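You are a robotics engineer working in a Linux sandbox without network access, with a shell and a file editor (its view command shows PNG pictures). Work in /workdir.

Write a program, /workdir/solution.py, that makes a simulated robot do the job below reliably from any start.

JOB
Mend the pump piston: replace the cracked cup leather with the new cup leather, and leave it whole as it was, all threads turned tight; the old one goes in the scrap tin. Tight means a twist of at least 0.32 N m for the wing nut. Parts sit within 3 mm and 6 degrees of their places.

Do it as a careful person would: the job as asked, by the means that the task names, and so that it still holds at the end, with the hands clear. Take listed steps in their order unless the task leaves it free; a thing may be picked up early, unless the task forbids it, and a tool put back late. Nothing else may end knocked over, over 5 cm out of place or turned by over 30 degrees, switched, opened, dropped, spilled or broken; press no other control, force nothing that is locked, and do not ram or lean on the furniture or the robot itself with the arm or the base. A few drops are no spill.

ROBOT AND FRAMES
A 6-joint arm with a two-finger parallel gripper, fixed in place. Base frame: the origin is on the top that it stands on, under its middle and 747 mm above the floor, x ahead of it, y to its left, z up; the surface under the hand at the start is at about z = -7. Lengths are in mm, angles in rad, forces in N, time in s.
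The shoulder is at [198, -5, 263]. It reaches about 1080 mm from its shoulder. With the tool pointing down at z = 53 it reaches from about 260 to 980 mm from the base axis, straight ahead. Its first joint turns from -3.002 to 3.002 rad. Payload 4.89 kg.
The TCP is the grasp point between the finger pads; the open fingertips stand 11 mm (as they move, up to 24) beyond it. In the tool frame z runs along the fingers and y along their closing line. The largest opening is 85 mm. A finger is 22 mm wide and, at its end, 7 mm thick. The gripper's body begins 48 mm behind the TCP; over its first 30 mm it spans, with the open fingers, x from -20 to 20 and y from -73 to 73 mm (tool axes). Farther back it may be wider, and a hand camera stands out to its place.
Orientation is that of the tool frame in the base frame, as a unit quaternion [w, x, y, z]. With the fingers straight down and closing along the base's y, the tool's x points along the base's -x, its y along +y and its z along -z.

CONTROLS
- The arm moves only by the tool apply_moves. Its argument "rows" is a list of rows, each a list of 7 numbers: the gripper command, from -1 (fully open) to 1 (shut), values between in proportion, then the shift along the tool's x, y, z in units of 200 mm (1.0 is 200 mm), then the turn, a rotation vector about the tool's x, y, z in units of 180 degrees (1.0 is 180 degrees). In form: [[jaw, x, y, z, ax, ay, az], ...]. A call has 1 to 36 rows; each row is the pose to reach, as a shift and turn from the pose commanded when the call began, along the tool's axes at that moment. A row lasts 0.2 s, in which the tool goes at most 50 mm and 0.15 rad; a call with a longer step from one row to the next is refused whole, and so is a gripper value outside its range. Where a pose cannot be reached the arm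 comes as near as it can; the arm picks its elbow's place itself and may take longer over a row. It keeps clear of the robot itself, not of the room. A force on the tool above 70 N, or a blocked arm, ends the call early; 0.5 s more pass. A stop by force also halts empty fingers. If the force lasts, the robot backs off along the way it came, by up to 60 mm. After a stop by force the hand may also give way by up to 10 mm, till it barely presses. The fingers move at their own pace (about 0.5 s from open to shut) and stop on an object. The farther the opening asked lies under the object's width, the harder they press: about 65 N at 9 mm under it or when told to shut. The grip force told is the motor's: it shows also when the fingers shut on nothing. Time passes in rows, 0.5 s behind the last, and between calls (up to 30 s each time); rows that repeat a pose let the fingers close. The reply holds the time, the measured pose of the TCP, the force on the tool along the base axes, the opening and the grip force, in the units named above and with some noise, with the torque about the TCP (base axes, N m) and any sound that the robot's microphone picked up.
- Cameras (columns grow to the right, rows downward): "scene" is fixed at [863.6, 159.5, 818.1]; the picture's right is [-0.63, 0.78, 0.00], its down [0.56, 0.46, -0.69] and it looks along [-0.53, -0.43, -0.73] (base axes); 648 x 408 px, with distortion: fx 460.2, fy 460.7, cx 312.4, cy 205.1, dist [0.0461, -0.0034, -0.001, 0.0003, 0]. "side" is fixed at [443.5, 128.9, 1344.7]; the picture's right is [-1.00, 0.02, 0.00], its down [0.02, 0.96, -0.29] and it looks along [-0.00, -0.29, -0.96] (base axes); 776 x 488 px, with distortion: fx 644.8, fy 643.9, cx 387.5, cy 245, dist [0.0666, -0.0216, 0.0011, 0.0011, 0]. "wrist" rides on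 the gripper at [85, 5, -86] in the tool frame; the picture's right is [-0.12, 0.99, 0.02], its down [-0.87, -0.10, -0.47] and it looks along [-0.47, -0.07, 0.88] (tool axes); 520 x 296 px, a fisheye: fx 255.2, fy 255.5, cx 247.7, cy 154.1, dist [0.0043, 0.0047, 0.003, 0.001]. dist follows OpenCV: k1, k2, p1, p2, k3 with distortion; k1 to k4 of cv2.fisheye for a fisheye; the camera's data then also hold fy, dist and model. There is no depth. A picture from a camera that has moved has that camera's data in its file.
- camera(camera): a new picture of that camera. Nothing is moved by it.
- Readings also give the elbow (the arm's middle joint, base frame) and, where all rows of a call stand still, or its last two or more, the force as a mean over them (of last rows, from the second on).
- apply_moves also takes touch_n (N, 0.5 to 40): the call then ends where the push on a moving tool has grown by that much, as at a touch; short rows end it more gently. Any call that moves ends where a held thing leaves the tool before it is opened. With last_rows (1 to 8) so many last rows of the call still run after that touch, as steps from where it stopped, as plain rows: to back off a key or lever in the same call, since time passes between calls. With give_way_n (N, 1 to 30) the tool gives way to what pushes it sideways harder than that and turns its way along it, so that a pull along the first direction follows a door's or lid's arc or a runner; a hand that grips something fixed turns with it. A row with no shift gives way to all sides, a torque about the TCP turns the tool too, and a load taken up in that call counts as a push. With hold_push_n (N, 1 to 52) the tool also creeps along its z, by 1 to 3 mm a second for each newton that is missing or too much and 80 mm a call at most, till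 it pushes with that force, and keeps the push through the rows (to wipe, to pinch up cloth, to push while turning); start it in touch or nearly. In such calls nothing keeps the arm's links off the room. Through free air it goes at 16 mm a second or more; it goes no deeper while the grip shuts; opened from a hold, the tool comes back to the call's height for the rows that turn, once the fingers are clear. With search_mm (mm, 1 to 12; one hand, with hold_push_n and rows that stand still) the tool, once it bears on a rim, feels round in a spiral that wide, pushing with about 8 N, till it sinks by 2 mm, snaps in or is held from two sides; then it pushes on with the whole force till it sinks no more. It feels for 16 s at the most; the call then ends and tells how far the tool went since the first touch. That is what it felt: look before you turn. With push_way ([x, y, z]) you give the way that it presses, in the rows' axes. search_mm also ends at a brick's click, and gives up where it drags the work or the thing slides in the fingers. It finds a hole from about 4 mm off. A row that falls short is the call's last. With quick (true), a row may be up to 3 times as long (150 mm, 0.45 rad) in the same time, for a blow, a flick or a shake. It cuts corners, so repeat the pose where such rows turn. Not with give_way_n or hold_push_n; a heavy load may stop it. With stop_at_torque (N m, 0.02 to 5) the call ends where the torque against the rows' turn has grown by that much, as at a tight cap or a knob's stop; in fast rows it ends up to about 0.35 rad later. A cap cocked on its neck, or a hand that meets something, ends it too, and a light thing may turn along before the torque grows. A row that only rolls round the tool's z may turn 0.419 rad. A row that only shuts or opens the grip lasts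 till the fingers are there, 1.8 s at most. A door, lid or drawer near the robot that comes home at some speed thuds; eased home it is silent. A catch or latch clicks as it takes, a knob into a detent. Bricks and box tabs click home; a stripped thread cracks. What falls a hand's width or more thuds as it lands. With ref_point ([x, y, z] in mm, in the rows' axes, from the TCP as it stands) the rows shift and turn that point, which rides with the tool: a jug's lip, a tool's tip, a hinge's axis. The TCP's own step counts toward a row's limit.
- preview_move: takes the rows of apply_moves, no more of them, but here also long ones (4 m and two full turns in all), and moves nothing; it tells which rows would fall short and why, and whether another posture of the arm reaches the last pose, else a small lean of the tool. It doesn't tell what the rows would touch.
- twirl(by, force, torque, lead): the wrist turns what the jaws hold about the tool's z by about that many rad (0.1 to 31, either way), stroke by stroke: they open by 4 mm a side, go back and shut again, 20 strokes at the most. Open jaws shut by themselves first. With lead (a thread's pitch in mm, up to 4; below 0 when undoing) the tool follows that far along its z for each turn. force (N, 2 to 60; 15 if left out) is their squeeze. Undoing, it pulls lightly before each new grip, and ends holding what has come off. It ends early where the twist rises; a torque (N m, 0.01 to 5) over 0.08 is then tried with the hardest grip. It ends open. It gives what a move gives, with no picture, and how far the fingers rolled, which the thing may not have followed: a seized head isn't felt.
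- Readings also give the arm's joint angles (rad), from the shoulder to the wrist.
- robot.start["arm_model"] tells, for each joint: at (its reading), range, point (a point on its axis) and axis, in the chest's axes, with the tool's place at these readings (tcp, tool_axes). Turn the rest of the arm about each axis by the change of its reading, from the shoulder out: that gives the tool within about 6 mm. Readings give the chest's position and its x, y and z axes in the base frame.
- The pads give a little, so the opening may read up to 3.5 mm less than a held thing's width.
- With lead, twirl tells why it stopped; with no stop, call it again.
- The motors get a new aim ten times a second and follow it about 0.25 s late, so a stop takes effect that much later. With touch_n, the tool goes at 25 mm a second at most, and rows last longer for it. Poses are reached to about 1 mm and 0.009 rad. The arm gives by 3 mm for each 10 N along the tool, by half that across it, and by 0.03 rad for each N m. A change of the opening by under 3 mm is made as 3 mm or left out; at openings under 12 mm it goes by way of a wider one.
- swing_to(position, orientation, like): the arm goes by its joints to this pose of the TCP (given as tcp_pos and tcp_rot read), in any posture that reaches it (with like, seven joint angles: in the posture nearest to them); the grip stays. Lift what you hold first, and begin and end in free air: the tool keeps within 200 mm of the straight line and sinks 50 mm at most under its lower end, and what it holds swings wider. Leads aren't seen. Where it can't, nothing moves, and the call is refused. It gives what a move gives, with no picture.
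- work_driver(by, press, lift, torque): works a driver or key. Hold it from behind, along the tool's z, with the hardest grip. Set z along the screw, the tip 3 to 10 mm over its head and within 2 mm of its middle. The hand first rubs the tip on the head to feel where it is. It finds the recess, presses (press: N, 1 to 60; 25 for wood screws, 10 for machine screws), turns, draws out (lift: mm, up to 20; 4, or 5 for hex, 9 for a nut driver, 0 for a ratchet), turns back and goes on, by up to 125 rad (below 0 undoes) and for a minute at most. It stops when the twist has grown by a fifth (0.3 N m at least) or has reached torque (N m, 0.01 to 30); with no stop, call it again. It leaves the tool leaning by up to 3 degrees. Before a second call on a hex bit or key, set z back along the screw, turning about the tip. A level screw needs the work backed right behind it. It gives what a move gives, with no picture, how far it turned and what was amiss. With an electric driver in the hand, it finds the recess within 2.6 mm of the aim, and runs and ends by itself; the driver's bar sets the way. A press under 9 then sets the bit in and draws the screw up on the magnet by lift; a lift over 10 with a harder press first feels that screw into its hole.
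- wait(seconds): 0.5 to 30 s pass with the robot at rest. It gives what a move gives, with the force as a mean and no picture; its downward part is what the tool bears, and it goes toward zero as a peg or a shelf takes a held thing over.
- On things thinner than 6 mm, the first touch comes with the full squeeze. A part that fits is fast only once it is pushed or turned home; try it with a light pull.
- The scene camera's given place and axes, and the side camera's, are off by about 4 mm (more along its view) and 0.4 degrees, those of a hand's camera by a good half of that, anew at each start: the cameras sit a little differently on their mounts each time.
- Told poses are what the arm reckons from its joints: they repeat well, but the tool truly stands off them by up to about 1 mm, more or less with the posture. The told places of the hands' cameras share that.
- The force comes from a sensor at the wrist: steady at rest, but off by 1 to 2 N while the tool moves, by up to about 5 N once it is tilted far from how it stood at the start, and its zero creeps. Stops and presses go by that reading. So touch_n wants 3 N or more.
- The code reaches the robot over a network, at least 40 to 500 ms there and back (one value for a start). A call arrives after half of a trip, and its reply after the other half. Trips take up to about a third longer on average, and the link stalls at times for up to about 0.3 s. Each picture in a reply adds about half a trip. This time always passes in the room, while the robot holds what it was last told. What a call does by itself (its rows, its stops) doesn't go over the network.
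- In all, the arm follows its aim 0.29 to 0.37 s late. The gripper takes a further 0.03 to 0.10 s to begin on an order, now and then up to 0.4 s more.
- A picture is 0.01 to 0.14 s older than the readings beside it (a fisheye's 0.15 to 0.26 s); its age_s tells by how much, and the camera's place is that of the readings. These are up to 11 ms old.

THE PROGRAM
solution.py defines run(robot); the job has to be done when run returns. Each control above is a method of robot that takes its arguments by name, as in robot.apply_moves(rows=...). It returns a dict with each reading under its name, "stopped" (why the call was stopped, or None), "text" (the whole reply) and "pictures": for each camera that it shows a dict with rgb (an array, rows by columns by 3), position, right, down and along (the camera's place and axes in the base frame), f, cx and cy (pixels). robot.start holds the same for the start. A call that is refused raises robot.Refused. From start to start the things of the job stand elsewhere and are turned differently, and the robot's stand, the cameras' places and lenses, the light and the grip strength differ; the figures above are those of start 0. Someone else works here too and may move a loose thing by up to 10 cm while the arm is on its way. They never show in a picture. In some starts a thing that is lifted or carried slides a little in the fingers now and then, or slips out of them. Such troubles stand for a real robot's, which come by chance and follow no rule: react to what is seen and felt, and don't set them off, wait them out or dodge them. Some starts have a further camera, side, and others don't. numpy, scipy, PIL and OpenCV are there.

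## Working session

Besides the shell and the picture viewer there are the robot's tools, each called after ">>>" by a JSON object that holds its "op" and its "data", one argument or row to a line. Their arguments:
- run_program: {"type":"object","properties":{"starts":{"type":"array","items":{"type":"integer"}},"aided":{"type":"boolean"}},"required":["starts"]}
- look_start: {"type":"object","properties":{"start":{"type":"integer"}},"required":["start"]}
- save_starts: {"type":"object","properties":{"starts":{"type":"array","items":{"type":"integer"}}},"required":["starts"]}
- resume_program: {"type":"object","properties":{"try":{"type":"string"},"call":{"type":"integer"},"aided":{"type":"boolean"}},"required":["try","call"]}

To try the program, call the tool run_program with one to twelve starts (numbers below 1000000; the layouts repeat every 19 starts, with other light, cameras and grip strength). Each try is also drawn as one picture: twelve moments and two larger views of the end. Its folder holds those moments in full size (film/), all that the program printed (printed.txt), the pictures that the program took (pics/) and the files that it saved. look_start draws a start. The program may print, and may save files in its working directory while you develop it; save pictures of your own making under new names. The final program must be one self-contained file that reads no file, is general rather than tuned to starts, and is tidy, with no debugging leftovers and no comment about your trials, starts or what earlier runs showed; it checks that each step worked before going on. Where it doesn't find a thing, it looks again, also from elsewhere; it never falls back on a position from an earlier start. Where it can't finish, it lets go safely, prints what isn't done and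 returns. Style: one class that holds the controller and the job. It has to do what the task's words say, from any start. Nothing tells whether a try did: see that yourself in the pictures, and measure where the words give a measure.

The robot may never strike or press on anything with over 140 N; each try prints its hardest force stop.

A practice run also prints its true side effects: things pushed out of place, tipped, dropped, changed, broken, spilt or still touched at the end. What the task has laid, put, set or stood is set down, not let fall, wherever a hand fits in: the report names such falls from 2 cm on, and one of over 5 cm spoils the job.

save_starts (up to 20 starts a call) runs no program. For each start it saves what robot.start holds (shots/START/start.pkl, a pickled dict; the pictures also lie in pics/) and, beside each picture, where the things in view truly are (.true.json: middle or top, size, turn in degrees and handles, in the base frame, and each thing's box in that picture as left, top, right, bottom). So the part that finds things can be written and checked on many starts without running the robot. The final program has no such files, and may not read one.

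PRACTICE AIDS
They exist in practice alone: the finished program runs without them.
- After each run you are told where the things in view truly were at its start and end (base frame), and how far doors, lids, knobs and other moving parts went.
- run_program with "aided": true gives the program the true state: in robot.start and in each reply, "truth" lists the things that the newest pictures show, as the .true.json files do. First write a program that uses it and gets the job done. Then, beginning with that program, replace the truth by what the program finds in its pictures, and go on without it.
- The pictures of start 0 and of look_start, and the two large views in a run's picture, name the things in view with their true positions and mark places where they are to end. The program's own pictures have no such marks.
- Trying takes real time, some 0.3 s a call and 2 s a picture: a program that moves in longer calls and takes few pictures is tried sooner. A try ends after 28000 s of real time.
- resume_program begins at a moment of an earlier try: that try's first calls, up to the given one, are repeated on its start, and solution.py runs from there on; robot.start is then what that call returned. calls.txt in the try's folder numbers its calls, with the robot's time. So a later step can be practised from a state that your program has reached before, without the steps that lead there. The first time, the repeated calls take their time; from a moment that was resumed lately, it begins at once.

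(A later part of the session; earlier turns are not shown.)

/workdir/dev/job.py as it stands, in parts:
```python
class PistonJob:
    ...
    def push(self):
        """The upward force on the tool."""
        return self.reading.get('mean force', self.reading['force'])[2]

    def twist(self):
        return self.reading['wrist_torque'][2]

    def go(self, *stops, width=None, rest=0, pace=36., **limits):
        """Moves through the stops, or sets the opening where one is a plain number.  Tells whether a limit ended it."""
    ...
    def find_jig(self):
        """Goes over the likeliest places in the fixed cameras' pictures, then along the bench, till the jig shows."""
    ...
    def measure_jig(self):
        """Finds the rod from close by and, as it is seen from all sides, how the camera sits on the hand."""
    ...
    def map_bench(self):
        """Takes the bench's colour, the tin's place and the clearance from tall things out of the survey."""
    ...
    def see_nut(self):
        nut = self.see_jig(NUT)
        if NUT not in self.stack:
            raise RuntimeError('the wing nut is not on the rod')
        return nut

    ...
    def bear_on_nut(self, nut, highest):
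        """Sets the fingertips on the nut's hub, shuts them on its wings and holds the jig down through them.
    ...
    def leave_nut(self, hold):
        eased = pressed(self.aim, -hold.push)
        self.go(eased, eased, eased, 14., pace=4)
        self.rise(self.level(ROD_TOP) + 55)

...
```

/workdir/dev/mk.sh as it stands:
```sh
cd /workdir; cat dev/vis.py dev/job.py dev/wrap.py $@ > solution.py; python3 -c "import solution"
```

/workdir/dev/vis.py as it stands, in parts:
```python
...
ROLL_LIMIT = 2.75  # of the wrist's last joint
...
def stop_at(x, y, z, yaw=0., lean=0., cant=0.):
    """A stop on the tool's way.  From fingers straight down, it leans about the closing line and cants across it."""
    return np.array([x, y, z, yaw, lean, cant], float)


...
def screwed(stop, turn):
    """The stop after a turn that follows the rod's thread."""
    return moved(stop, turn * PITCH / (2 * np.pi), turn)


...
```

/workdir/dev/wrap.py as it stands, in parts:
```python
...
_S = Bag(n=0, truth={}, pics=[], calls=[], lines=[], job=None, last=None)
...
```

View /tmp/ends.png

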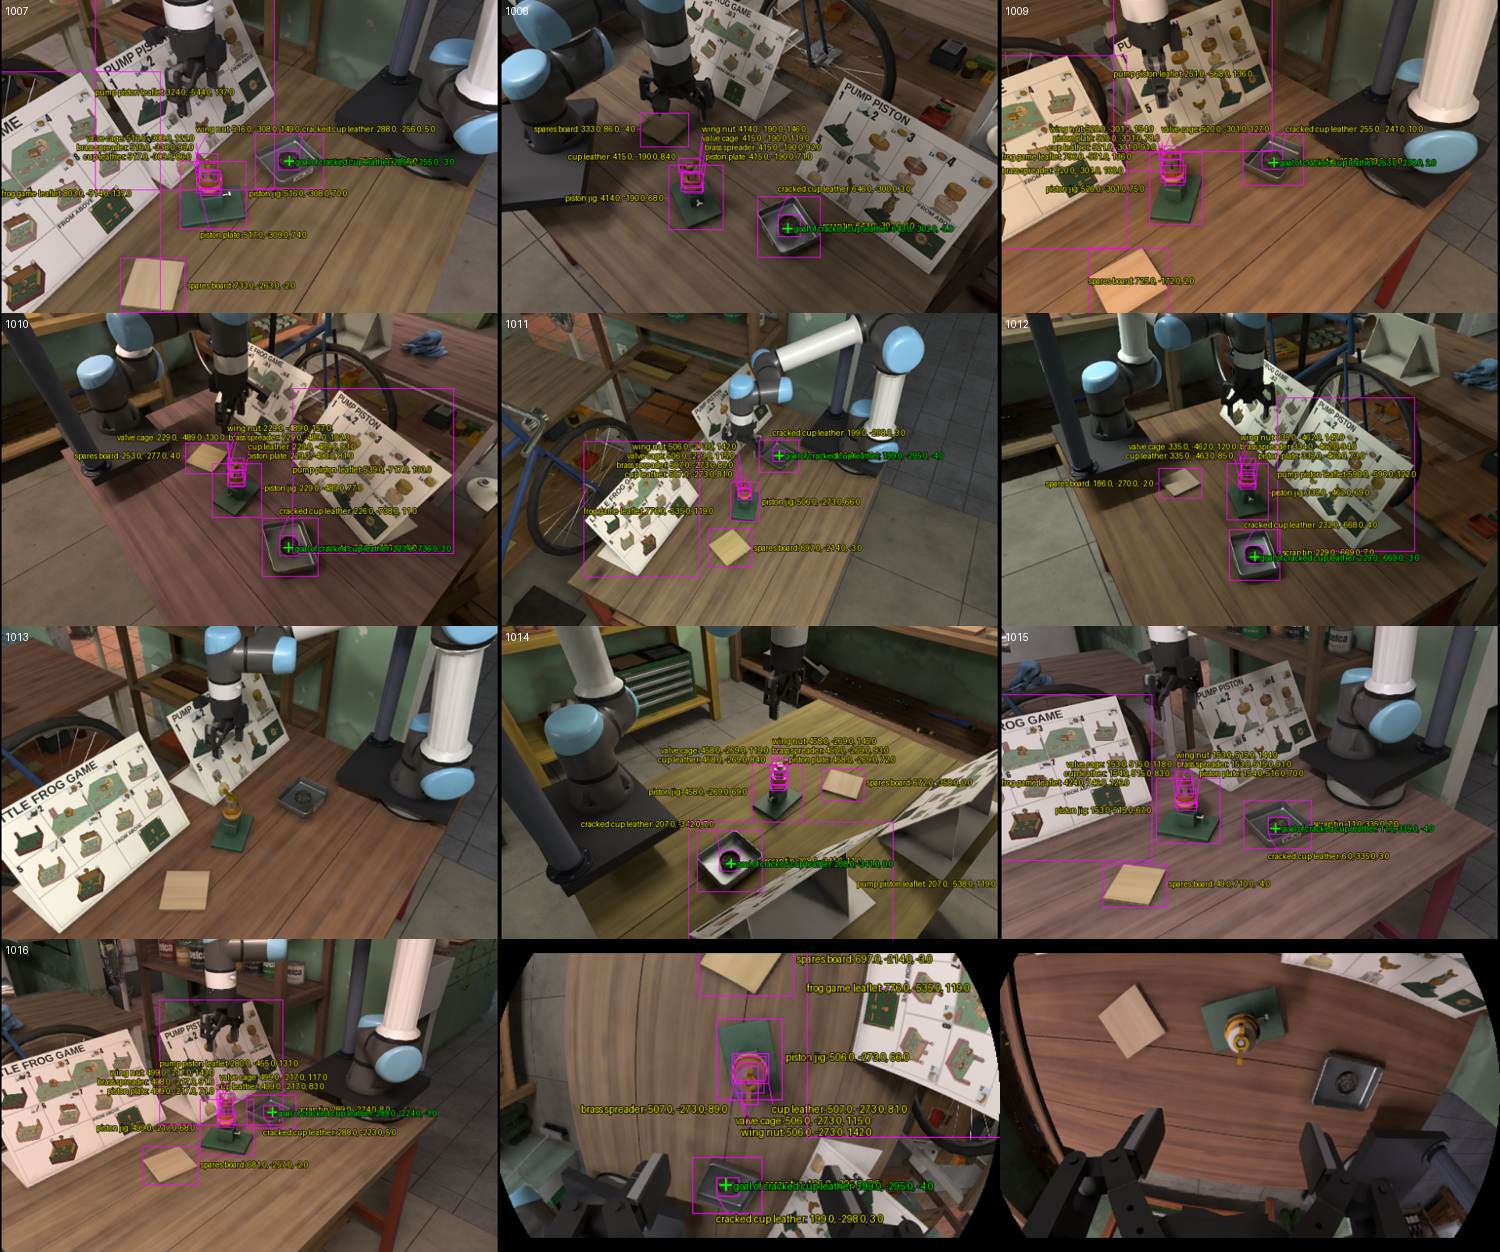

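>>> {"op": "resume_program", "data": {
  "try": "runs/052_start1015",
  "call": 378
}}

```text
start 1015: the program ran to its end; ended at 820 s after 41 calls; force stops 0; side effects: none; picture: runs/053_start1015/film.png
truly, at the start (base frame, mm): piston jig middle [155.0, 515.0, 67.0], turned -137.0 degrees; piston plate middle [155.0, 515.0, 70.0], turned -137.0 degrees; cup leather middle [49.0, 715.0, 8.0], turned -131.0 degrees; brass spreader middle [155.0, 515.0, 91.0], turned -137.0 degrees; valve cage middle [155.0, 515.0, 118.0], turned -137.0 degrees; wing nut middle [155.0, 515.0, 144.0], turned -137.0 degrees; cracked cup leather middle [155.0, 515.0, 83.0], turned -137.0 degrees; scrap tin top [11.0, 335.0, -4.0], turned -96.0 degrees
truly, at the end (base frame, mm): piston jig middle [153.0, 516.0, 67.0], turned -143.0 degrees; piston plate middle [153.0, 516.0, 70.0], turned -144.0 degrees; cup leather middle [153.0, 516.0, 83.0], turned -138.0 degrees; brass spreader middle [153.0, 516.0, 91.0], turned -172.0 degrees; valve cage middle [153.0, 516.0, 118.0], turned -142.0 degrees; wing nut middle [153.0, 516.0, 144.0], turned -141.0 degrees; cracked cup leather middle [6.0, 335.0, 3.0], turned -156.0 degrees; scrap tin top [11.0, 335.0, -4.0], turned -96.0 degrees; spares board middle [49.0, 710.0, -4.0], turned -138.0 degrees; scrap tin middle [11.0, 335.0, 7.0], turned -96.0 degrees; frog game leaflet middle [424.0, 746.0, 126.0], turned -92.0 degrees; pump piston leaflet middle [346.0, 137.0, 126.0], turned -82.0 degrees
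undoing twist 0.32 0.27 0.22 0.19 0.14 0.13 0.12 0.11 0.11
```

>>> {"op": "resume_program", "data": {
  "try": "runs/052_start1013",
  "call": 369
}}

```text
start 1013: the program ran to its end; ended at 923 s after 41 calls; force stops 0; side effects: none; picture: runs/054_start1013/film.png
truly, at the start (base frame, mm): piston jig middle [462.0, -394.0, 71.0], turned -159.0 degrees; piston plate middle [462.0, -394.0, 75.0], turned -159.0 degrees; cup leather middle [636.0, -287.0, 2.0], turned 12.0 degrees; brass spreader middle [462.0, -394.0, 96.0], turned -159.0 degrees; valve cage middle [462.0, -394.0, 123.0], turned -159.0 degrees; wing nut middle [462.0, -394.0, 150.0], turned -159.0 degrees; cracked cup leather middle [462.0, -394.0, 87.0], turned -159.0 degrees; scrap tin top [221.0, -290.0, -2.0], turned 177.0 degrees; pump piston leaflet middle [182.0, -606.0, 135.0], turned 179.0 degrees
truly, at the end (base frame, mm): 
undoing twist 0.54 0.62 0.52 0.47 0.39 0.32 0.25 0.22 0.17
```

>>> {"op": "resume_program", "data": {
  "try": "runs/052_start1011",
  "call": 398
}}

```text
start 1011: the program ran to its end; ended at 847 s after 41 calls; force stops 0; side effects: none; picture: runs/055_start1011/film.png
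truly, at the start (base frame, mm): piston jig middle [507.0, -274.0, 66.0], turned -154.0 degrees; piston plate middle [507.0, -274.0, 69.0], turned -154.0 degrees; cup leather middle [714.0, -259.0, 9.0], turned -80.0 degrees; brass spreader middle [507.0, -274.0, 90.0], turned -154.0 degrees; valve cage middle [507.0, -274.0, 116.0], turned -154.0 degrees; wing nut middle [507.0, -274.0, 142.0], turned -154.0 degrees; cracked cup leather middle [507.0, -274.0, 81.0], turned -154.0 degrees; scrap tin top [199.0, -295.0, -4.0], turned 171.0 degrees; pump piston leaflet middle [179.0, -556.0, 119.0], turned 179.0 degrees; scrap tin middle [199.0, -295.0, 7.0], turned 171.0 degrees
truly, at the end (base frame, mm): piston jig middle [506.0, -273.0, 66.0], turned -154.0 degrees; cup leather middle [507.0, -273.0, 81.0], turned -111.0 degrees; brass spreader middle [507.0, -273.0, 89.0], turned 176.0 degrees; valve cage middle [506.0, -273.0, 115.0], turned -155.0 degrees; wing nut middle [506.0, -273.0, 142.0], turned -143.0 degrees; cracked cup leather middle [199.0, -298.0, 3.0], turned -149.0 degrees; scrap tin top [199.0, -295.0, -4.0], turned 171.0 degrees; spares board middle [697.0, -214.0, -3.0], turned 162.0 degrees; scrap tin middle [199.0, -295.0, 7.0], turned 171.0 degrees; frog game leaflet middle [776.0, -535.0, 119.0], turned -174.0 degrees; pump piston leaflet middle [179.0, -556.0, 119.0], turned 179.0 degrees
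undoing twist 0.50 0.40 0.42 0.35 0.10 0.27 0.20 0.15 0.15
```

```bash
cd /workdir && cat > dev/x11.py <<'E'
def _prep(job):
    job.robot.start = dict(job.robot.start, pictures=job.robot._r.camera(camera='scene')['pictures'])
    job.stack[0] = 'new leather'
    job.find_jig(); job.measure_jig(); job.map_bench()
def _steps(job, hold, tag, n, step, rows=2):
    out = []
    for _ in range(n):
        job.go(*[screwed(job.aim, step * (k + 1) / rows) for k in range(rows)])
        j = _S.truth['piston jig']['yaw']
        out.append('%.2f(%.0f,%.0f)' % (job.twist() - hold.zero, (_S.truth['wing nut']['yaw'] - j + 180) % 360 - 180, j))
    print(tag, 'g%.0f F%.0f' % (job.reading['finger_force'], job.push()), *out)
def _dev(job):
    _prep(job)
    hold = job.bear_on_nut(job.see_nut(), ROLL_LIMIT)
    _steps(job, hold, 'plain', 6, -.06)
    _steps(job, hold, 'slow', 3, -.06, 8)
    _steps(job, hold, 'fast', 3, -.12, 1)
    for a in (0, 1):
        d = 3 * stop_at(*job.jig.R[:, a])
        job.go(job.aim + d, rest=2); print(job.reading['force'])
        _steps(job, hold, 'side', 3, -.06)
        job.go(job.aim - d, rest=2)
    job.leave_nut(hold)
E
sh dev/mk.sh dev/x11.py
```

```text
(no output)
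```

>>> {"op": "resume_program", "data": {
  "try": "runs/052_start1015",
  "call": 378,
  "aided": true
}}

```text
start 1015: the program ran to its end; ended at 841 s after 54 calls; force stops 0; side effects: none; picture: runs/056_start1015/film.png
truly, at the start (base frame, mm): piston jig middle [155.0, 515.0, 67.0], turned -137.0 degrees; piston plate middle [155.0, 515.0, 70.0], turned -137.0 degrees; cup leather middle [49.0, 715.0, 8.0], turned -131.0 degrees; brass spreader middle [155.0, 515.0, 91.0], turned -137.0 degrees; valve cage middle [155.0, 515.0, 118.0], turned -137.0 degrees; wing nut middle [155.0, 515.0, 144.0], turned -137.0 degrees; cracked cup leather middle [155.0, 515.0, 83.0], turned -137.0 degrees; scrap tin top [11.0, 335.0, -4.0], turned -96.0 degrees
truly, at the end (base frame, mm): piston jig middle [153.0, 518.0, 67.0], turned 145.0 degrees; piston plate middle [153.0, 518.0, 70.0], turned 144.0 degrees; cup leather middle [153.0, 517.0, 83.0], turned 150.0 degrees; brass spreader middle [152.0, 518.0, 91.0], turned 115.0 degrees; valve cage middle [153.0, 518.0, 118.0], turned 146.0 degrees; wing nut middle [153.0, 518.0, 144.0], turned 121.0 degrees; cracked cup leather middle [6.0, 335.0, 3.0], turned -156.0 degrees; scrap tin top [11.0, 335.0, -4.0], turned -96.0 degrees; spares board middle [49.0, 710.0, -4.0], turned -138.0 degrees; scrap tin middle [11.0, 335.0, 7.0], turned -96.0 degrees; frog game leaflet middle [424.0, 746.0, 126.0], turned -92.0 degrees; pump piston leaflet middle [346.0, 137.0, 126.0], turned -82.0 degrees
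plain g86 F53 0.67(-24,-144) 0.70(-25,-147) 0.66(-24,-151) 0.67(-25,-154) 0.67(-24,-158) 0.68(-25,-161)
slow g86 F52 0.63(-24,-165) 0.68(-24,-168) 0.63(-24,-172)
fast g86 F53 0.63(-24,-179) 0.67(-24,174) 0.59(-24,167)
[-3.7, -2.4, 53.5]
side g86 F54 0.64(-24,164) 0.66(-24,160) 0.66(-24,157)
[6.1, -5.3, 54.2]
side g86 F52 0.63(-24,153) 0.60(-24,150) 0.60(-25,147)
```

```bash
cd /workdir && cp dev/final_v1.py solution.py && ls dev && wc -l dev/job.py dev/vis.py dev/final_v1.py && cat dev/mk.sh dev/final.py dev/res.py dev/x11.py dev/ev.sh dev/tr.sh
```

```text
base.py
cal.pkl
cam.py
coarse.py
data.py
dbg.py
e1.py
e2.py
e3.py
e4.py
e5.py
e6.py
e7.py
e8.py
ev.sh
final.py
final_v1.py
job.py
job_v1.py
job_v2.py
job_v3.py
mk.sh
mont.py
res.py
shots.py
t1.py
t10.py
t11.py
t12.py
t13.py
t14.py
t15.py
t16.py
t17.py
t18.py
t19.py
t2.py
t20.py
t21.py
t22.py
t3.py
t4.py
t5.py
t6.py
t7.py
t8.py
t9.py
tools_m.py
tools_ov.py
tr.sh
vis.py
vis_v1.py
vis_v2.py
vis_v3.py
wrap.py
x1.py
x10.py
x11.py
x2.py
x3.py
x4.py
x5.py
x6.py
x7.py
x8.py
x9.py
   903 dev/job.py
   517 dev/vis.py
  1397 dev/final_v1.py
  2817 total
cd /workdir; cat dev/vis.py dev/job.py dev/wrap.py $@ > solution.py; python3 -c "import solution"
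import re, ast
s = open('/workdir/dev/vis.py').read().rstrip('\n') + '\n\n\n' + open('/workdir/dev/job.py').read().strip('\n') + '\n'
s = ''.join(l for l in s.splitlines(True) if not re.match(r'\s+log\(', l) and l.strip() != 'steps = steps[first:]')
s = s.replace('def run(self, first=0):', 'def run(self):')
open('/workdir/solution.py', 'w').write(s)
tree = ast.parse(s)
print('lines', s.count('\n'), 'long', [i + 1 for i, l in enumerate(s.split('\n')) if len(l) > 120])
for f in ast.walk(tree):
    if isinstance(f, ast.FunctionDef):
        st = {n.id for n in ast.walk(f) if isinstance(n, ast.Name) and isinstance(n.ctx, ast.Store)} | {a.arg for a in f.args.args}
        ld = {n.id for n in ast.walk(f) if isinstance(n, ast.Name) and isinstance(n.ctx, ast.Load)}
        if st - ld - {'_', 'self'}: print('unused in', f.name, st - ld)
        if len(re.findall(r'\b%s\b' % f.name, s)) < 2 and f.name != '__init__': print('unused def', f.name)
print([w for w in ('truth', 'open(', 'pickle', ' log(') if w in s])
def _load(job, run):
    import glob, re
    p = np.array(job.reading['tcp_pos'])
    st = pickle.load(open('/workdir/runs/%s.pkl' % run, 'rb'))
    for v in st['survey']:
        v.rgb = v.rgb.astype(np.float32); v.clear = v.clear.astype(np.float32)
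    return st
def _pick(job, runs):
    sts = [_load(job, r) for r in runs]
    st = min(sts, key=lambda s: np.linalg.norm(s['jig'].p[:2] - np.array(job.reading['tcp_pos'][:2])))
    for k, v in st.items():
        if k not in ('aim', 'told', 'width'): setattr(job, k, v)
def _row(job, tag=''):
    n, j, c = _S.truth['wing nut'], _S.truth['piston jig'], _S.truth['valve cage']
    r = job.reading
    print(tag, 'y%.1f z%.1f F%.0f T%.2f w%.1f g%.0f | nut %s jig %s cage %s' % (np.degrees(heading(job.tool().R[:, 1])) - 90, r['tcp_pos'][2], job.push(), job.twist(), r['gripper_width'], r['finger_force'], n['yaw'], j['yaw'], c['yaw']))
def _prep(job):
    job.robot.start = dict(job.robot.start, pictures=job.robot._r.camera(camera='scene')['pictures'])
    job.stack[0] = 'new leather'
    job.find_jig(); job.measure_jig(); job.map_bench()
def _steps(job, hold, tag, n, step, rows=2):
    out = []
    for _ in range(n):
        job.go(*[screwed(job.aim, step * (k + 1) / rows) for k in range(rows)])
        j = _S.truth['piston jig']['yaw']
        out.append('%.2f(%.0f,%.0f)' % (job.twist() - hold.zero, (_S.truth['wing nut']['yaw'] - j + 180) % 360 - 180, j))
    print(tag, 'g%.0f F%.0f' % (job.reading['finger_force'], job.push()), *out)
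def _dev(job):
    _prep(job)
    hold = job.bear_on_nut(job.see_nut(), ROLL_LIMIT)
    _steps(job, hold, 'plain', 6, -.06)
    _steps(job, hold, 'slow', 3, -.06, 8)
    _steps(job, hold, 'fast', 3, -.12, 1)
    for a in (0, 1):
        d = 3 * stop_at(*job.jig.R[:, a])
        job.go(job.aim + d, rest=2); print(job.reading['force'])
        _steps(job, hold, 'side', 3, -.06)
        job.go(job.aim - d, rest=2)
    job.leave_nut(hold)
# usage: ev.sh runprefix [pattern]
for d in /workdir/runs/$1*; do echo "== $(basename $d)"; grep -E "^#[0-9]+ (${2:-TROUBLE|SLID|stays|tight|DROP})|Traceback|Error|^cpu" $d/trace.txt | sed -e 's/ s0\.9[0-9]*//g' -e 's/ s1\.0[0-9]*//g' -e 's/stopped in row [0-9]*: //' | cut -c1-${W:-130}; cat $d/printed.txt | grep -i stopped; done
# usage: tr.sh run from to [all]
awk -v a=$2 -v b=$3 -v all=$4 '{n=$1; sub("#","",n); if (n+0>=a && n+0<=b && (all!="" || $0 ~ /^#/)) print}' /workdir/runs/*$1/trace.txt | sed -e 's/; the commanded pose is now[a-z ]*//' -e 's/stopped in row \([0-9]*\): the force on the tool changed by/touch\1/' -e 's/ s0\.9[0-9]*//' -e 's/ s1\.0[0-9]*//' | cut -c1-${W:-150}
```

```bash
cd /workdir && cat dev/job.py | head -520
```

```text
class PistonJob:
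    """The arm's controller and the job.  A step that does not work raises RuntimeError and is tried afresh."""

    def __init__(self, robot):
        self.robot = robot
        self.reading = robot.start
        self.told = self.tool()  # the pose that the robot counts its rows from
        self.aim = stop_at(*self.told.p, heading(self.told.R[:, 1]) - np.pi / 2)
        self.width = 85.
        self.mount = np.zeros(6)  # how far the hand's camera sits off its given place and axes
        self.jig = self.tin = self.held = self.room = self.colours = None
        self.survey = []  # pictures of the whole bench, from over the jig
        self.stack = ['old leather', 'spreader', 'valve cage', NUT]  # what is on the rod, from the plate up
        self.lying = {}  # where the loose parts were last seen
        self.fallen = set()  # the parts that may lie on another face
        self.blocked = []  # places of the bench that proved not to be free
        self.shunned = []  # stops at which a step went wrong

    # ------------------------------------------------------------ moving

    def tool(self):
        w, x, y, z = self.reading['tcp_rot']
        return pose(self.reading['tcp_pos'], Rotation.from_quat([x, y, z, w]).as_matrix())

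    def push(self):
        """The upward force on the tool."""
        return self.reading.get('mean force', self.reading['force'])[2]

    def twist(self):
        return self.reading['wrist_torque'][2]

    def go(self, *stops, width=None, rest=0, pace=36., **limits):
        """Moves through the stops, or sets the opening where one is a plain number.  Tells whether a limit ended it."""
        self.width = self.width if width is None else width
        here, path = self.aim, []
        for stop in stops:
            if np.isscalar(stop):
                self.width = stop
                path.append((here, stop))
                continue
            stop = moved(stop, min(0., headroom(stop) - stop[2]))
            shift, turn = np.linalg.norm((stop - here)[:3]), np.linalg.norm((stop - here)[3:])
            rolls = shift < .4 * turn and not np.any([stop[4:], here[4:]])
            count = max(1, int(np.ceil(max(shift / pace, turn / (.395 if rolls else .135)))))
            first = 0 if rolls and not path else 1
            path += [(row, self.width) for row in np.linspace(here, stop, count + 1)[first:]]
            here = stop
        path += [(here, self.width)] * rest
        while path:
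            count = next((i for i, (row, _) in enumerate(path[:36]) if abs(row[3] - self.aim[3]) > np.pi + 1e-6), 36)
            if self.send(path[:count], limits):
                return True
            path = path[count:]
        return False

    def send(self, path, limits):
        rows = []
        for stop, width in path:
            step = relative(self.told, tool_pose(stop))
            turn = Rotation.from_matrix(step.R).as_rotvec()
            if np.linalg.norm(turn) > 3 and turn[2] * (stop[3] - self.aim[3]) > 0:
                turn = -turn
            rows.append([float(v) for v in (np.clip(1 - width / 42.5, -1, 1), *step.p / 200, *turn / np.pi)])
        self.reading = self.robot.apply_moves(rows=rows, **limits)
        why, tool = self.reading['stopped'], self.tool()
        short = not why and np.linalg.norm(tool.p - path[-1][0][:3]) > 6 + GIVE * np.linalg.norm(self.reading['force'])
        if not why and not short:
            self.aim = path[-1][0]
            self.told = tool_pose(self.aim)
            return False
        ends = [self.aim] + [stop for stop, _ in path]
        line = np.vstack([np.linspace(a, b, 200) for a, b in zip(ends, ends[1:])])
        turned = (line[:, 3] + np.pi / 2 - heading(tool.R[:, 1]) + np.pi) % (2 * np.pi) - np.pi
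        nearest = np.argmin(np.linalg.norm(line[:, :3] - tool.p, axis=1) + 50 * abs(turned))
        self.aim, self.told = line[nearest], tool_pose(line[nearest])
        if "row's line" not in (why or ''):
            self.aim[:3], self.told = tool.p, tool
        if short or 'asked' not in why:
            self.aim[3] -= turned[nearest]
            self.aim[4:] = np.round([20 * np.arctan2(tool.R[2, 0], -tool.R[2, 2]), -20 * tool.R[2, 1]]) / 20
            raise RuntimeError(why or 'the arm fell short')
        return True

    def wrist_zero(self, point):
        """The hand's yaw over a point at which the wrist's last joint is in the middle of its range."""
        turned = (bearing(point) - bearing(self.aim) + np.pi) % (2 * np.pi) - np.pi
        return self.aim[3] + self.reading['joint angles'][-1] + turned

    def clearance(self, points):
        """How far points lie from the leaflets, the robot's stand and the bench's edge."""
        cells = (np.atleast_2d(points)[:, :2] - self.room.cells[0, 0, :2]) / self.room.step
        columns, rows = np.clip(cells.round().astype(int), 0, len(self.room.cells) - 1).T
        return self.room.clearance[rows, columns]

    def crowding(self, stop):
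        """Grows as the hand at a stop comes near the tall things, the jig or the ends of the arm's reach."""
        points = place(tool_pose(stop), HAND)
        gaps = np.where(points[:, 2] < 290, self.clearance(points), np.inf)
        if np.linalg.norm(stop[:2] - self.jig.p[:2]) > 20:
            from_rod = np.linalg.norm((points - self.jig.p)[:, :2], axis=1)
            gaps = np.minimum(gaps, 1.5 * np.maximum(from_rod - 35, points[:, 2] - self.level(ROD_TOP) - 15))
        from_base = np.linalg.norm(points[:, :2], axis=1)
        gaps = np.min([gaps, 900 - from_base, 2 * (from_base - 215)], axis=0)
        wrist = np.linalg.norm(place(tool_pose(stop), -330 * UP)[:2])
        return (np.clip(45 - gaps, 0, None) ** 2).sum() + 3 * max(0., 345 - wrist) ** 2

    def yaws(self, point, base, every, limit=ROLL_LIMIT):
        """The yaws that lie whole steps from a base and within the wrist's range over a point."""
        zero = self.wrist_zero(point)
        yaws = base + every * (np.arange(-12, 13) + round((zero - base) / every))
        return yaws[abs(yaws - zero) <= limit]

    def awkwardness(self, stop):
        """Grows with a stop's crowding, its likeness to one where a step went wrong, and the turn that it takes."""
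        gaps = [relative(tool_pose(moved(stop, other[2] - stop[2])), tool_pose(other)) for other in self.shunned]
        likeness = sum(np.exp(-(gap.p @ gap.p) / 900 - 12 * (2 - abs(gap.R[1, 1]) - gap.R[2, 2])) for gap in gaps)
        return (self.crowding(stop) + 1500 * likeness
                + 10 * abs(stop[3] - self.aim[3]) + 5 * (stop[3] - self.wrist_zero(stop)) ** 2)

    def best_yaw(self, point, base=None, every=np.pi / 6, lean=0.):
        """The yaw that keeps the hand and its camera clearest just over a point of the bench."""
        yaws = self.yaws(point, self.aim[3] if base is None else base, every, ROLL_LIMIT if lean < .6 else 1.6)
        return min(yaws, key=lambda yaw: self.awkwardness(stop_at(*point[:2], self.jig.p[2] + 30, yaw, lean)))

    def travel(self, goal, width=None):
        """Goes up, across and down to a stop, over the top of whatever stands near the way."""
        way = np.linspace(self.aim[:2], goal[:2], 20)
        far = np.linalg.norm(way[-1] - way[0]) > 25 or np.linalg.norm((goal - self.aim)[3:]) > .4
        height = max(self.aim[2], goal[2])
        if far:
            room = min(np.linalg.norm(way - self.jig.p[:2], axis=1).min() - 55, self.clearance(way).min())
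            height = self.jig.p[2] + 90 if room > 110 else self.level(ROD_TOP) + 55
            height = max(height, goal[2], 0. if self.clearance(way).all() else 330.)
        first, last = moved(self.aim, max(0., height - self.aim[2])), moved(goal, height - goal[2])
        across = np.linspace(upright(first), upright(last), 2 if min(map(headroom, way)) > first[2] else 8)
        self.go(first, *(across if far else []), last, goal, width=width, rest=1)

    def rise(self, height):
        """Goes straight up to a height, if it is lower, and sets the hand upright."""
        lifted = moved(self.aim, max(0., height - self.aim[2]))
        self.go(lifted, upright(lifted), rest=1)

    def level(self, height):
        """The z of a height of the jig's model."""
        return self.jig.p[2] + self.jig.s * height

    def over_rod(self, z, yaw=None):
        return stop_at(*self.jig.p[:2], z, self.aim[3] if yaw is None else yaw)

    # ------------------------------------------------------------ looking

    def look(self):
        picture = self.robot.camera(camera='wrist')['pictures']['wrist']
        view = hand_view(picture, self.tool(), self.reading['gripper_width'], self.mount)
        view.stop = self.aim
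        return view

    def look_round(self, count, step):
        """Pictures from where the hand is, with a roll of the wrist between them."""
        zero, span = self.wrist_zero(self.aim), step * (count - 1)
        way = 1 if self.aim[3] < zero else -1
        first = zero + way * np.clip(way * (self.aim[3] - zero), -ROLL_LIMIT, ROLL_LIMIT - span)
        views = []
        for yaw in first + way * step * np.arange(count):
            if abs(yaw - self.aim[3]) > .01:
                self.go(moved(self.aim, turn=yaw - self.aim[3]), rest=1)
            views.append(self.see_held() if self.held else self.look())
        return views

    def look_down_on(self, point, z):
        self.travel(stop_at(*point[:2], z, self.best_yaw(point)), width=None if self.held else 85.)
        return self.look_round(4, np.pi / 2)

    def jig_in(self, views, guess, radius):
        """The whole piston on its jig, fitted to pictures from on high."""
        shape = jig_shape(self.stack)
        poses = [pose([*guess.p[:2], -5.], rot(turn * UP) @ guess.R, .97) for turn in (-.16, -.08, 0, .08, .16)]
        start = scan(views, shape, poses, radius, 3., 1)[0]
        return fit(views, shape, start, [3, 3, 6, 0, 0, .1, .03], mount_slack=[2, 2, 0, .005, .005, 0])

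    def find_jig(self):
        """Goes over the likeliest places in the fixed cameras' pictures, then along the bench, till the jig shows."""
        groups = [[make_view(picture)] for picture in self.robot.start['pictures'].values()]
        places = [guess.p for guess in green_plates(groups, 6 * UP, 900, 6., 2)]
        places += [rot((heading(places[0]) + a) * UP) @ [520., 0, 0] for a in (0, -.6, .6, -1.2, 1.2)]
        self.rise(400.)
        for spot in places:
            for _ in range(2):
                arc = np.linspace([np.hypot(*self.aim[:2]), heading(self.aim), self.aim[3]],
                                  [np.hypot(*spot[:2]), heading(spot), self.wrist_zero(spot) - 2.7], 5)[1:]
                self.go(*[stop_at(r * np.cos(a), r * np.sin(a), 400., yaw) for r, a, yaw in arc], rest=1)
                self.survey = self.look_round(4, np.pi / 2)
                guess = green_plates([self.survey], np.array([*spot[:2], 6.]), 350, 4., 1)[0]
                jig = self.jig_in(self.survey, guess, 18)
                log('jig', guess.score, jig)
                if jig.score < .35:
                    break
                if np.linalg.norm((jig.p - spot)[:2]) < 60:
                    self.jig = jig
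                    return
                spot = jig.p
        raise RuntimeError('the jig was not found')

    def measure_jig(self):
        """Finds the rod from close by and, as it is seen from all sides, how the camera sits on the hand."""
        def refit(names, start, mount):
            views = [remount(view, mount) for view in self.survey + close]
            start = scan(views[-4:], jig_shape(names), [start], 6, 1., 1)[0]
            at = fit(views, jig_shape(names), start, [3, 3, 4, 0, 0, .1, .02], mount_slack=[3, 3, 0, .005, .005, 0],
                     reaches=(4, 3, 2, 2, 1.5, 1.5))
            at.mount += mount
            return at

        self.go(self.over_rod(400.), self.over_rod(self.level(ROD_TOP) + 55, self.aim[3] + .7), rest=1)
        close = self.look_round(4, np.pi / 2)
        jig = max((refit(self.stack[:-1], self.jig, np.r_[shift, 0, 0, 0]) for shift in grid(3.5, 3.5)),
                  key=lambda at: at.score)
        nut = relative(jig, self.nut_in([remount(view, jig.mount) for view in close], jig))
        jig = refit(self.stack if abs(nut.R[0, 0]) > .995 else self.stack[:-1], jig, jig.mount)
        score = match([remount(view, jig.mount) for view in close], jig_shape(self.stack[:-1]), jig)[0]
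        log('measured', jig, jig.mount, score)
        if score < .33:
            raise RuntimeError('the jig is not where it was seen')
        self.jig = jig
        self.shift_mount(jig.mount)

    def shift_mount(self, change):
        self.mount = self.mount + change
        self.survey = [remount(view, change) for view in self.survey]

    def nut_in(self, views, jig):
        """The wing nut's pose on the rod."""
        shape = part_shape(NUT)
        lifts = np.outer(np.arange(-2., 14), UP)
        poses = []
        for yaw in np.arange(0, np.pi, np.pi / 36):
            at = pose(place(jig, PARTS[NUT].seat * UP), rot(yaw * UP), jig.s)
            scores = match(views, shape, at, lifts, 1.)
            poses.append((scores.max(), pose(at.p + lifts[scores.argmax()], at.R, at.s)))
        start = max(poses, key=lambda item: item[0])[1]
        return fit(views, shape, start, [.5, .5, 1, 0, 0, .1, 0], reaches=(2, 1.5, 1.5))

    def coolness(self, top):
        """0 where the top view has the bench's colour, 1 where it is grey."""
        return np.clip((self.colours.wood - top.warmth) / max(self.colours.wood - self.colours.grey, .15), 0, 1)

    def tin_in(self, views, centre, radius):
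        top = top_view(views, np.array([*centre[:2], self.jig.p[2] + 22]), radius + 100, 4.)
        cool = self.coolness(top)
        allowed = (distance(top, self.jig.p) > 100) & (distance(top, centre) < radius)
        return best_patches(top, patch_scores(top, cool, 1 - cool, 143, 123) * allowed, 1)[0]

    def map_bench(self):
        """Takes the bench's colour, the tin's place and the clearance from tall things out of the survey."""
        top = top_view(self.survey, self.jig.p + 10 * UP, 520, 5.)
        around = top.seen & (abs(distance(top, self.jig.p) - 160) < 60)
        x, y, _ = np.moveaxis(abs((top.cells - self.jig.p) @ self.jig.R), -1, 0)
        wood, grey = np.median(top.warmth[around]), np.median(top.warmth[(abs(x - 58) < 8) & (y < 40)]) + .1
        self.colours = Bag(wood=wood, grey=grey, worn=wood - .14)
        self.tin = self.tin_in(self.survey, self.jig.p, 430)
        log('tin', self.tin)
        low = (distance(top, self.jig.p) < 100) | (distance(top, self.tin.p) < 105)
        light = top.light * (top.light < np.log(225))
        paper = np.median(top.warmth[light >= np.percentile(light, 95)])
        tall = np.uint8((top.warmth < np.clip(paper + .07, .4 * wood + .6 * grey, wood - .08)) & top.seen & ~low)
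        _, labels, sizes, _ = cv2.connectedComponentsWithStats(cv2.morphologyEx(tall, cv2.MORPH_OPEN, disk(3)))
        free = cv2.morphologyEx(np.uint8((labels == 0) | (sizes[labels, 4] < 500)), cv2.MORPH_OPEN, disk(33))
        labels = cv2.connectedComponents(free)[1]
        bench = np.uint8(labels == labels[len(labels) // 2, len(labels) // 2])
        top.clearance = cv2.distanceTransform(bench, cv2.DIST_L2, 5) * top.step
        self.room = top

    def take_stock(self, _):
        self.find_jig()
        self.measure_jig()
        self.map_bench()
        places = self.likely_places('new leather', self.survey, *small_things(self.survey, self.jig.p + 15 * UP, 460))
        self.lying['new leather'] = pose(places[0])

    def track_jig(self, views, names):
        """The jig's pose with these parts on its rod, looked for farther off if it has left its place."""
        shape, slack = jig_shape(names), [3, 3, 0, 0, 0, .1, 0]
        turns = [pose(self.jig.p, rot(a * UP) @ self.jig.R, self.jig.s) for a in np.arange(-16, 16) * np.pi / 32]
        jig = fit(views, shape, scan(views, shape, turns[14:19], 8, 1.5, 1)[0], slack, reaches=(3, 2, 1.5, 1.5))
        if match(views, shape[:1], jig)[0] < .35:
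            rough = scan(views, shape[:1], turns, 130, 6., 3)
            jig = max([jig] + [fit(views, shape, at, slack) for at in scan(views, shape, rough, 8, 1.5, 3)],
                      key=lambda at: at.score)
        return jig

    def see_jig(self, name):
        """Looks at the jig from two sides with the hand empty, and notes whether a part is the top one on the rod."""
        below = [other for other in self.stack if other != name]
        for height in (55, 55, 200, 55):
            self.travel(self.over_rod(self.level(ROD_TOP) + height, self.best_yaw(self.jig.p)), width=85.)
            views = self.look_round(2, np.pi)
            jig = self.track_jig(views, below)
            if name == NUT:
                part = self.nut_in(views, jig)
                there = part.score > .33
            else:
                part = self.track_jig(views, below + [name])
                there = evidence(views, jig_shape(below + [name]), part) > evidence(views, jig_shape(below), jig)
                jig = part if there else jig
            log('see jig', name, there, jig, part.score, evidence(views, jig_shape(below + [name]), jig), evidence(views, jig_shape(below), jig), jig.p - self.jig.p)
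            if jig.score > .3:
                settled = np.linalg.norm(jig.p - self.jig.p) < 10 and height < 100
                self.jig, self.stack = jig, below + [name] * bool(there)
                if self.stack == ['old leather']:
                    self.colours.worn = warmth_at(views, place(jig, (PARTS['old leather'].seat + 6) * UP))
                if settled:
                    return part
        raise RuntimeError('the jig is not to be seen')

    def part_in(self, views, name, centre, radius, tumbled=False):
        """The best fit of a part that lies near a point of the bench."""
        shape, askew = part_shape(name), PARTS[name].soft or tumbled
        poses = [at for z in ((0, 5, 10) if askew else (0,))
                 for at in rest_poses(name, np.array([*centre[:2], self.jig.p[2] + z]), self.jig.s, tumbled)]
        rough = scan(views, shape, scan(views, shape, poses, radius, 2.5, 8), 3, 1., 5)
        slack = [3, 3, 3, .1, .1, .1, 0] if askew else [3, 3, 1, 0, 0, .2, 0]
        fits = [fit(views, shape, at, slack) for at in rough]
        return max(fits, key=lambda at: at.score + firmness(views, shape, at))

    def likely_places(self, name, views, top, merit):
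        """Those peaks of a map of the bench where a part may lie, the likeliest first."""
        merit = merit * (self.clearance(top.cells.reshape(-1, 3)).reshape(merit.shape) > 5)
        merit *= (abs(distance(top, np.zeros(2)) - 600) < 340) & (distance(top, self.jig.p) > 35)
        found = []
        for index in peaks(top, merit, 22, 35):
            if merit[index] > .15 * merit.max():
                spot = np.array([*top.cells[index][:2], self.jig.p[2]])
                poses = [at for z in (0, 9) for at in rest_poses(name, spot + z * UP, self.jig.s, name in self.fallen)
                         if not .01 < tilt(at) < 1]
                found += scan(views, part_shape(name), poses, 25, 2.5, 1)
        spots = [middle(name, at) for at in sorted(found, key=lambda at: -at.score)]
        spots = [spot for i, spot in enumerate(spots) if all(np.linalg.norm(spot - other) > 40 for other in spots[:i])]
        taken = [at.p for other, at in self.lying.items() if other != name]
        return sorted(spots, key=lambda spot: any(np.linalg.norm((spot - other)[:2]) < 25 for other in taken))

    def see_part(self, name, spot, tumbled=False):
        """Looks at a place from close by; gives the part's pose, or None if it is not there."""
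        part = PARTS[name]
        rivals = [other for other in ('new leather', 'spreader', 'valve cage') if PARTS[other].radius != part.radius]
        for _ in range(3):
            crowded = np.linalg.norm((spot - self.jig.p)[:2]) < 160 or self.clearance(spot)[0] < 60
            height = self.level(ROD_TOP) + 45 if crowded else self.jig.p[2] + 95
            self.travel(stop_at(*spot[:2], height, self.best_yaw(spot)), width=85.)
            views = self.look_round(2, .75 * np.pi)
            at = self.part_in(views, name, spot, 30, tumbled)
            shift, spot = np.linalg.norm((middle(name, at) - spot)[:2]), middle(name, at)
            worn = warmth_at(views, spot) < self.colours.worn + .12
            log('see part', name, at, firmness(views, part_shape(name), at), worn, [self.part_in(views, other, spot, 20).score for other in rivals])
            if (firmness(views, part_shape(name), at) < .3 or part.soft and worn != (name == 'old leather')
                    or any(self.part_in(views, other, spot, 20).score > at.score for other in rivals)):
                break
            if shift < 20:
                return at
        return None

    def sightings(self, name):
        """Looks where a part was last seen, then where the bench has changed, then at any small thing."""
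        if name in self.lying:
            yield self.see_part(name, self.lying[name].p)
        views, centre = [], self.jig.p + 12 * UP
        for old in self.survey:
            self.travel(old.stop, width=85.)
            views.append(self.look())
        for spot in self.likely_places(name, views, *changes(self.survey, views, centre, 500))[:4]:
            yield self.see_part(name, spot, name in self.fallen)
        for spot in self.likely_places(name, views, *small_things(views, centre, 480))[:3]:
            yield self.see_part(name, spot)

    def find_part(self, name):
        for at in self.sightings(name):
            if at:
                self.lying[name] = at
                return at
        raise RuntimeError(f'the {name} was not found')

    def see_tin(self):
        """Looks at the tin from right over it, and over the whole bench if it is not where it was."""
        for _ in range(5):
            self.travel(stop_at(*self.tin.p[:2], 300., self.tin_yaw()))
            tin = self.tin_in([self.see_held() if self.held else self.look()], self.tin.p, 130)
            log('tin', tin)
            settled = tin.score > .5 and np.linalg.norm((tin.p - self.tin.p)[:2]) < 20
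            self.tin = tin if tin.score > .5 else self.tin_in(self.look_down_on(self.jig.p, 400), self.jig.p, 430)
            if settled:
                return
        raise RuntimeError('the scrap tin was not found')

    def tin_yaw(self):
        return self.best_yaw(self.tin.p, heading(self.tin.R[:, 1]), np.pi)

    def free_place(self):
        """A bare patch of the bench near the jig, with room for the hand."""
        top = self.room
        from_jig = distance(top, self.jig.p)
        around = top.seen & (abs(from_jig - 180) < 80) & (top.clearance > 20)
        odd = np.sqrt(sum(((cv2.medianBlur(np.float32(v), 5) - np.median(v[around])) / spread) ** 2
                          for v, spread in ((top.red, .05), (top.yellow, .08), (top.light, .25))))
        odd = cv2.dilate(np.where(top.seen, np.minimum(odd, 3), 1.5), disk(25))
        cost = (100 * np.clip(odd - .7, 0, None) + .5 * from_jig + 5 * np.clip(175 - from_jig, 0, None)
                + 1.5 * np.clip(130 - top.clearance, 0, None)
                + 3 * np.clip(abs(distance(top, np.zeros(2)) - 570) - 200, 0, None)
                + 5000 * np.clip(abs(bearing(top.cells.T).T) - SWING_LIMIT, 0, None))
        for point, gap in [(self.tin.p, 150)] + [(p, 95) for p in self.blocked + [at.p for at in self.lying.values()]]:
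            cost += 10 * np.clip(gap - distance(top, point), 0, None)
        return np.array([*top.cells[peaks(top, -cost, 1, 1)[0]][:2], self.jig.p[2]])

    # ------------------------------------------------------------ holding

    def span(self, name):
        return 2 * PARTS[name].radius * self.jig.s

    def grips(self, name, at):
        """The ways to take a part as it lies, each with its stop and the lean that would then set the part upright."""
        part, tip = PARTS[name], reach_of_tips(self.span(name) - 2)
        floor = part_points(name, at)[:, 2].min() + 1.5
        if name == NUT:
            yaws = self.yaws(at.p, heading(at.R[:, 0]) + np.pi / 2, np.pi)
        elif np.sin(tilt(at)) > .09:
            yaws = self.yaws(at.p, heading(at.R[:, 2]), np.pi)
        else:
            yaws = self.yaws(at.p, self.aim[3], np.pi / 6)
        if tilt(at) < .09:
            at = pose(at.p, rot(heading(at.R[:, 0]) * UP), at.s)
        for yaw in yaws:
            tipped = np.arctan2(at.R[:, 2] @ [np.cos(yaw), np.sin(yaw), 0], at.R[2, 2])
            tipped -= 2 * np.pi * (tipped > 2.8)
            if abs(tipped) < -LEANS[0]:
                stop = stop_at(*(at.p + (part.tips + tip) * at.R[:, 2]), yaw, tipped * (abs(tipped) > .03))
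                yield Bag(at=at, stop=stop, righting=0.)
            for lean in (LEANS[0], 0., -LEANS[0]):
                point = place(at, part.waist * UP) - (tip - 10) * tool_pose(stop_at(0, 0, 0, yaw, lean)).R[:, 2]
                point[2] = max(point[2], floor + tip * np.cos(lean) + 11 * abs(np.sin(lean)))
                if abs(lean - tipped) > .2:
                    yield Bag(at=at, stop=stop_at(*point, yaw, lean), righting=lean - tipped)

    def best_grip(self, name, at):
        def cost(way):
            left = abs(way.righting - np.clip(way.righting, *LEANS))
            return self.awkwardness(way.stop) + 2500 * bool(way.righting) + 500 * abs(way.righting) + 6000 * left

        ways = list(self.grips(name, at))
        if PARTS[name].either_way:
            ways += self.grips(name, turned_over(name, at))
        way = min(ways, key=cost)
        if self.crowding(way.stop) > 15000:
            raise RuntimeError(f'there is no room for the hand at the {name}')
        return way

    def grip(self, name, at, goal):
        """Comes down round a part along the fingers' line and closes on it."""
        axes = tool_pose(goal).R
        rear = ((goal[:3] - part_points(name, at)) @ axes[:, 2]).max() + reach_of_tips(self.span(name))
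        self.travel(goal - (rear + 4) * stop_at(*axes[:, 2]), width=self.span(name) + 18)
        if self.go(goal, touch_n=8, rest=1) and np.linalg.norm((self.aim - goal)[:3]) > 3:
            raise RuntimeError(f'the fingers met something over the {name}')
        self.close(name, at)

    def grip_on_rod(self, name, at, yaw):
        self.travel(self.over_rod(self.aim[2], yaw))
        self.go(rest=2)
        zero = self.push()
        self.grip(name, at, self.over_rod(at.p[2] + PARTS[name].tips + reach_of_tips(self.span(name) - 2), yaw))
        self.held.zero = zero

    def close(self, name, at):
        self.go(self.span(name) - PARTS[name].squeeze, rest=2)
        local = relative(self.tool(), at)
        local.p[1] = 0.
        if PARTS[name].soft:
            local.R = rot([0, np.arctan2(local.R[0, 2], local.R[2, 2]), 0])
            local.s = self.jig.s * np.array([1, self.reading['gripper_width'] / self.span(name), 1])
        self.held = Bag(name=name, at=local)
        self.lying.pop(name, None)
        log('closed', name, local)
        self.check_grip()

    def gripping(self):
        part = PARTS[self.held.name]
        if self.reading['finger_force'] <= 3:
            self.go(rest=3)
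        under = self.span(self.held.name) - self.reading['gripper_width']
        return -4 < under < part.squeeze - 1.2 and self.reading['finger_force'] > 3

    def check_grip(self):
        if not self.gripping():
            raise RuntimeError(f'the {self.held.name} is not in the fingers')

    def see_held(self):
        """Measures how the part sits in the fingers; gives the picture with the part masked out."""
        self.check_grip()
        view, tool, shape = self.look(), self.tool(), part_shape(self.held.name)
        start = compose(tool, self.held.at)
        slack = [1.5, .3, 1, .01, .03, .03 * (self.held.name == NUT), 0]
        at = fit([view], shape, start, slack, tool.R, reaches=(3, 2, 1.5, 1.5))
        sunk = [pose(start.p - 8 * UP, rot(a * tool.R[:, 1]) @ start.R, start.s) for a in np.linspace(-.6, .6, 13)]
        for guess in scan([view], shape, sunk, 11, 1., 2, tool.R[:, [0, 2, 1]]):
            slid = fit([view], shape, guess, slack, tool.R, reaches=(3, 2, 1.5, 1.5))
            if slid.score > max(at.score + .08, .4) and slid.p[2] < start.p[2] + 2.5:
                log('SLID', at.score, slid.score)
                at = slid
        log('held', self.held.name, relative(tool, at), at.score, relative(tool, at).p - self.held.at.p)
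        self.held.at = relative(tool, at)
        mask_hull(view, part_points(self.held.name, at))
        return view

    def righting(self):
        """The lean of the hand that sets the held part upright, or as nearly so as the hand can lean."""
        axis = self.held.at.R[:, 2]
        lean = (np.arctan2(axis[0], -axis[2]) + 2) % (2 * np.pi) - 2
        return np.clip(lean, *LEANS) if abs(lean) > .03 else 0.

    def carrying(self, foot, yaw):
        """The stop at which the held part, set upright, has its foot at a point."""
```

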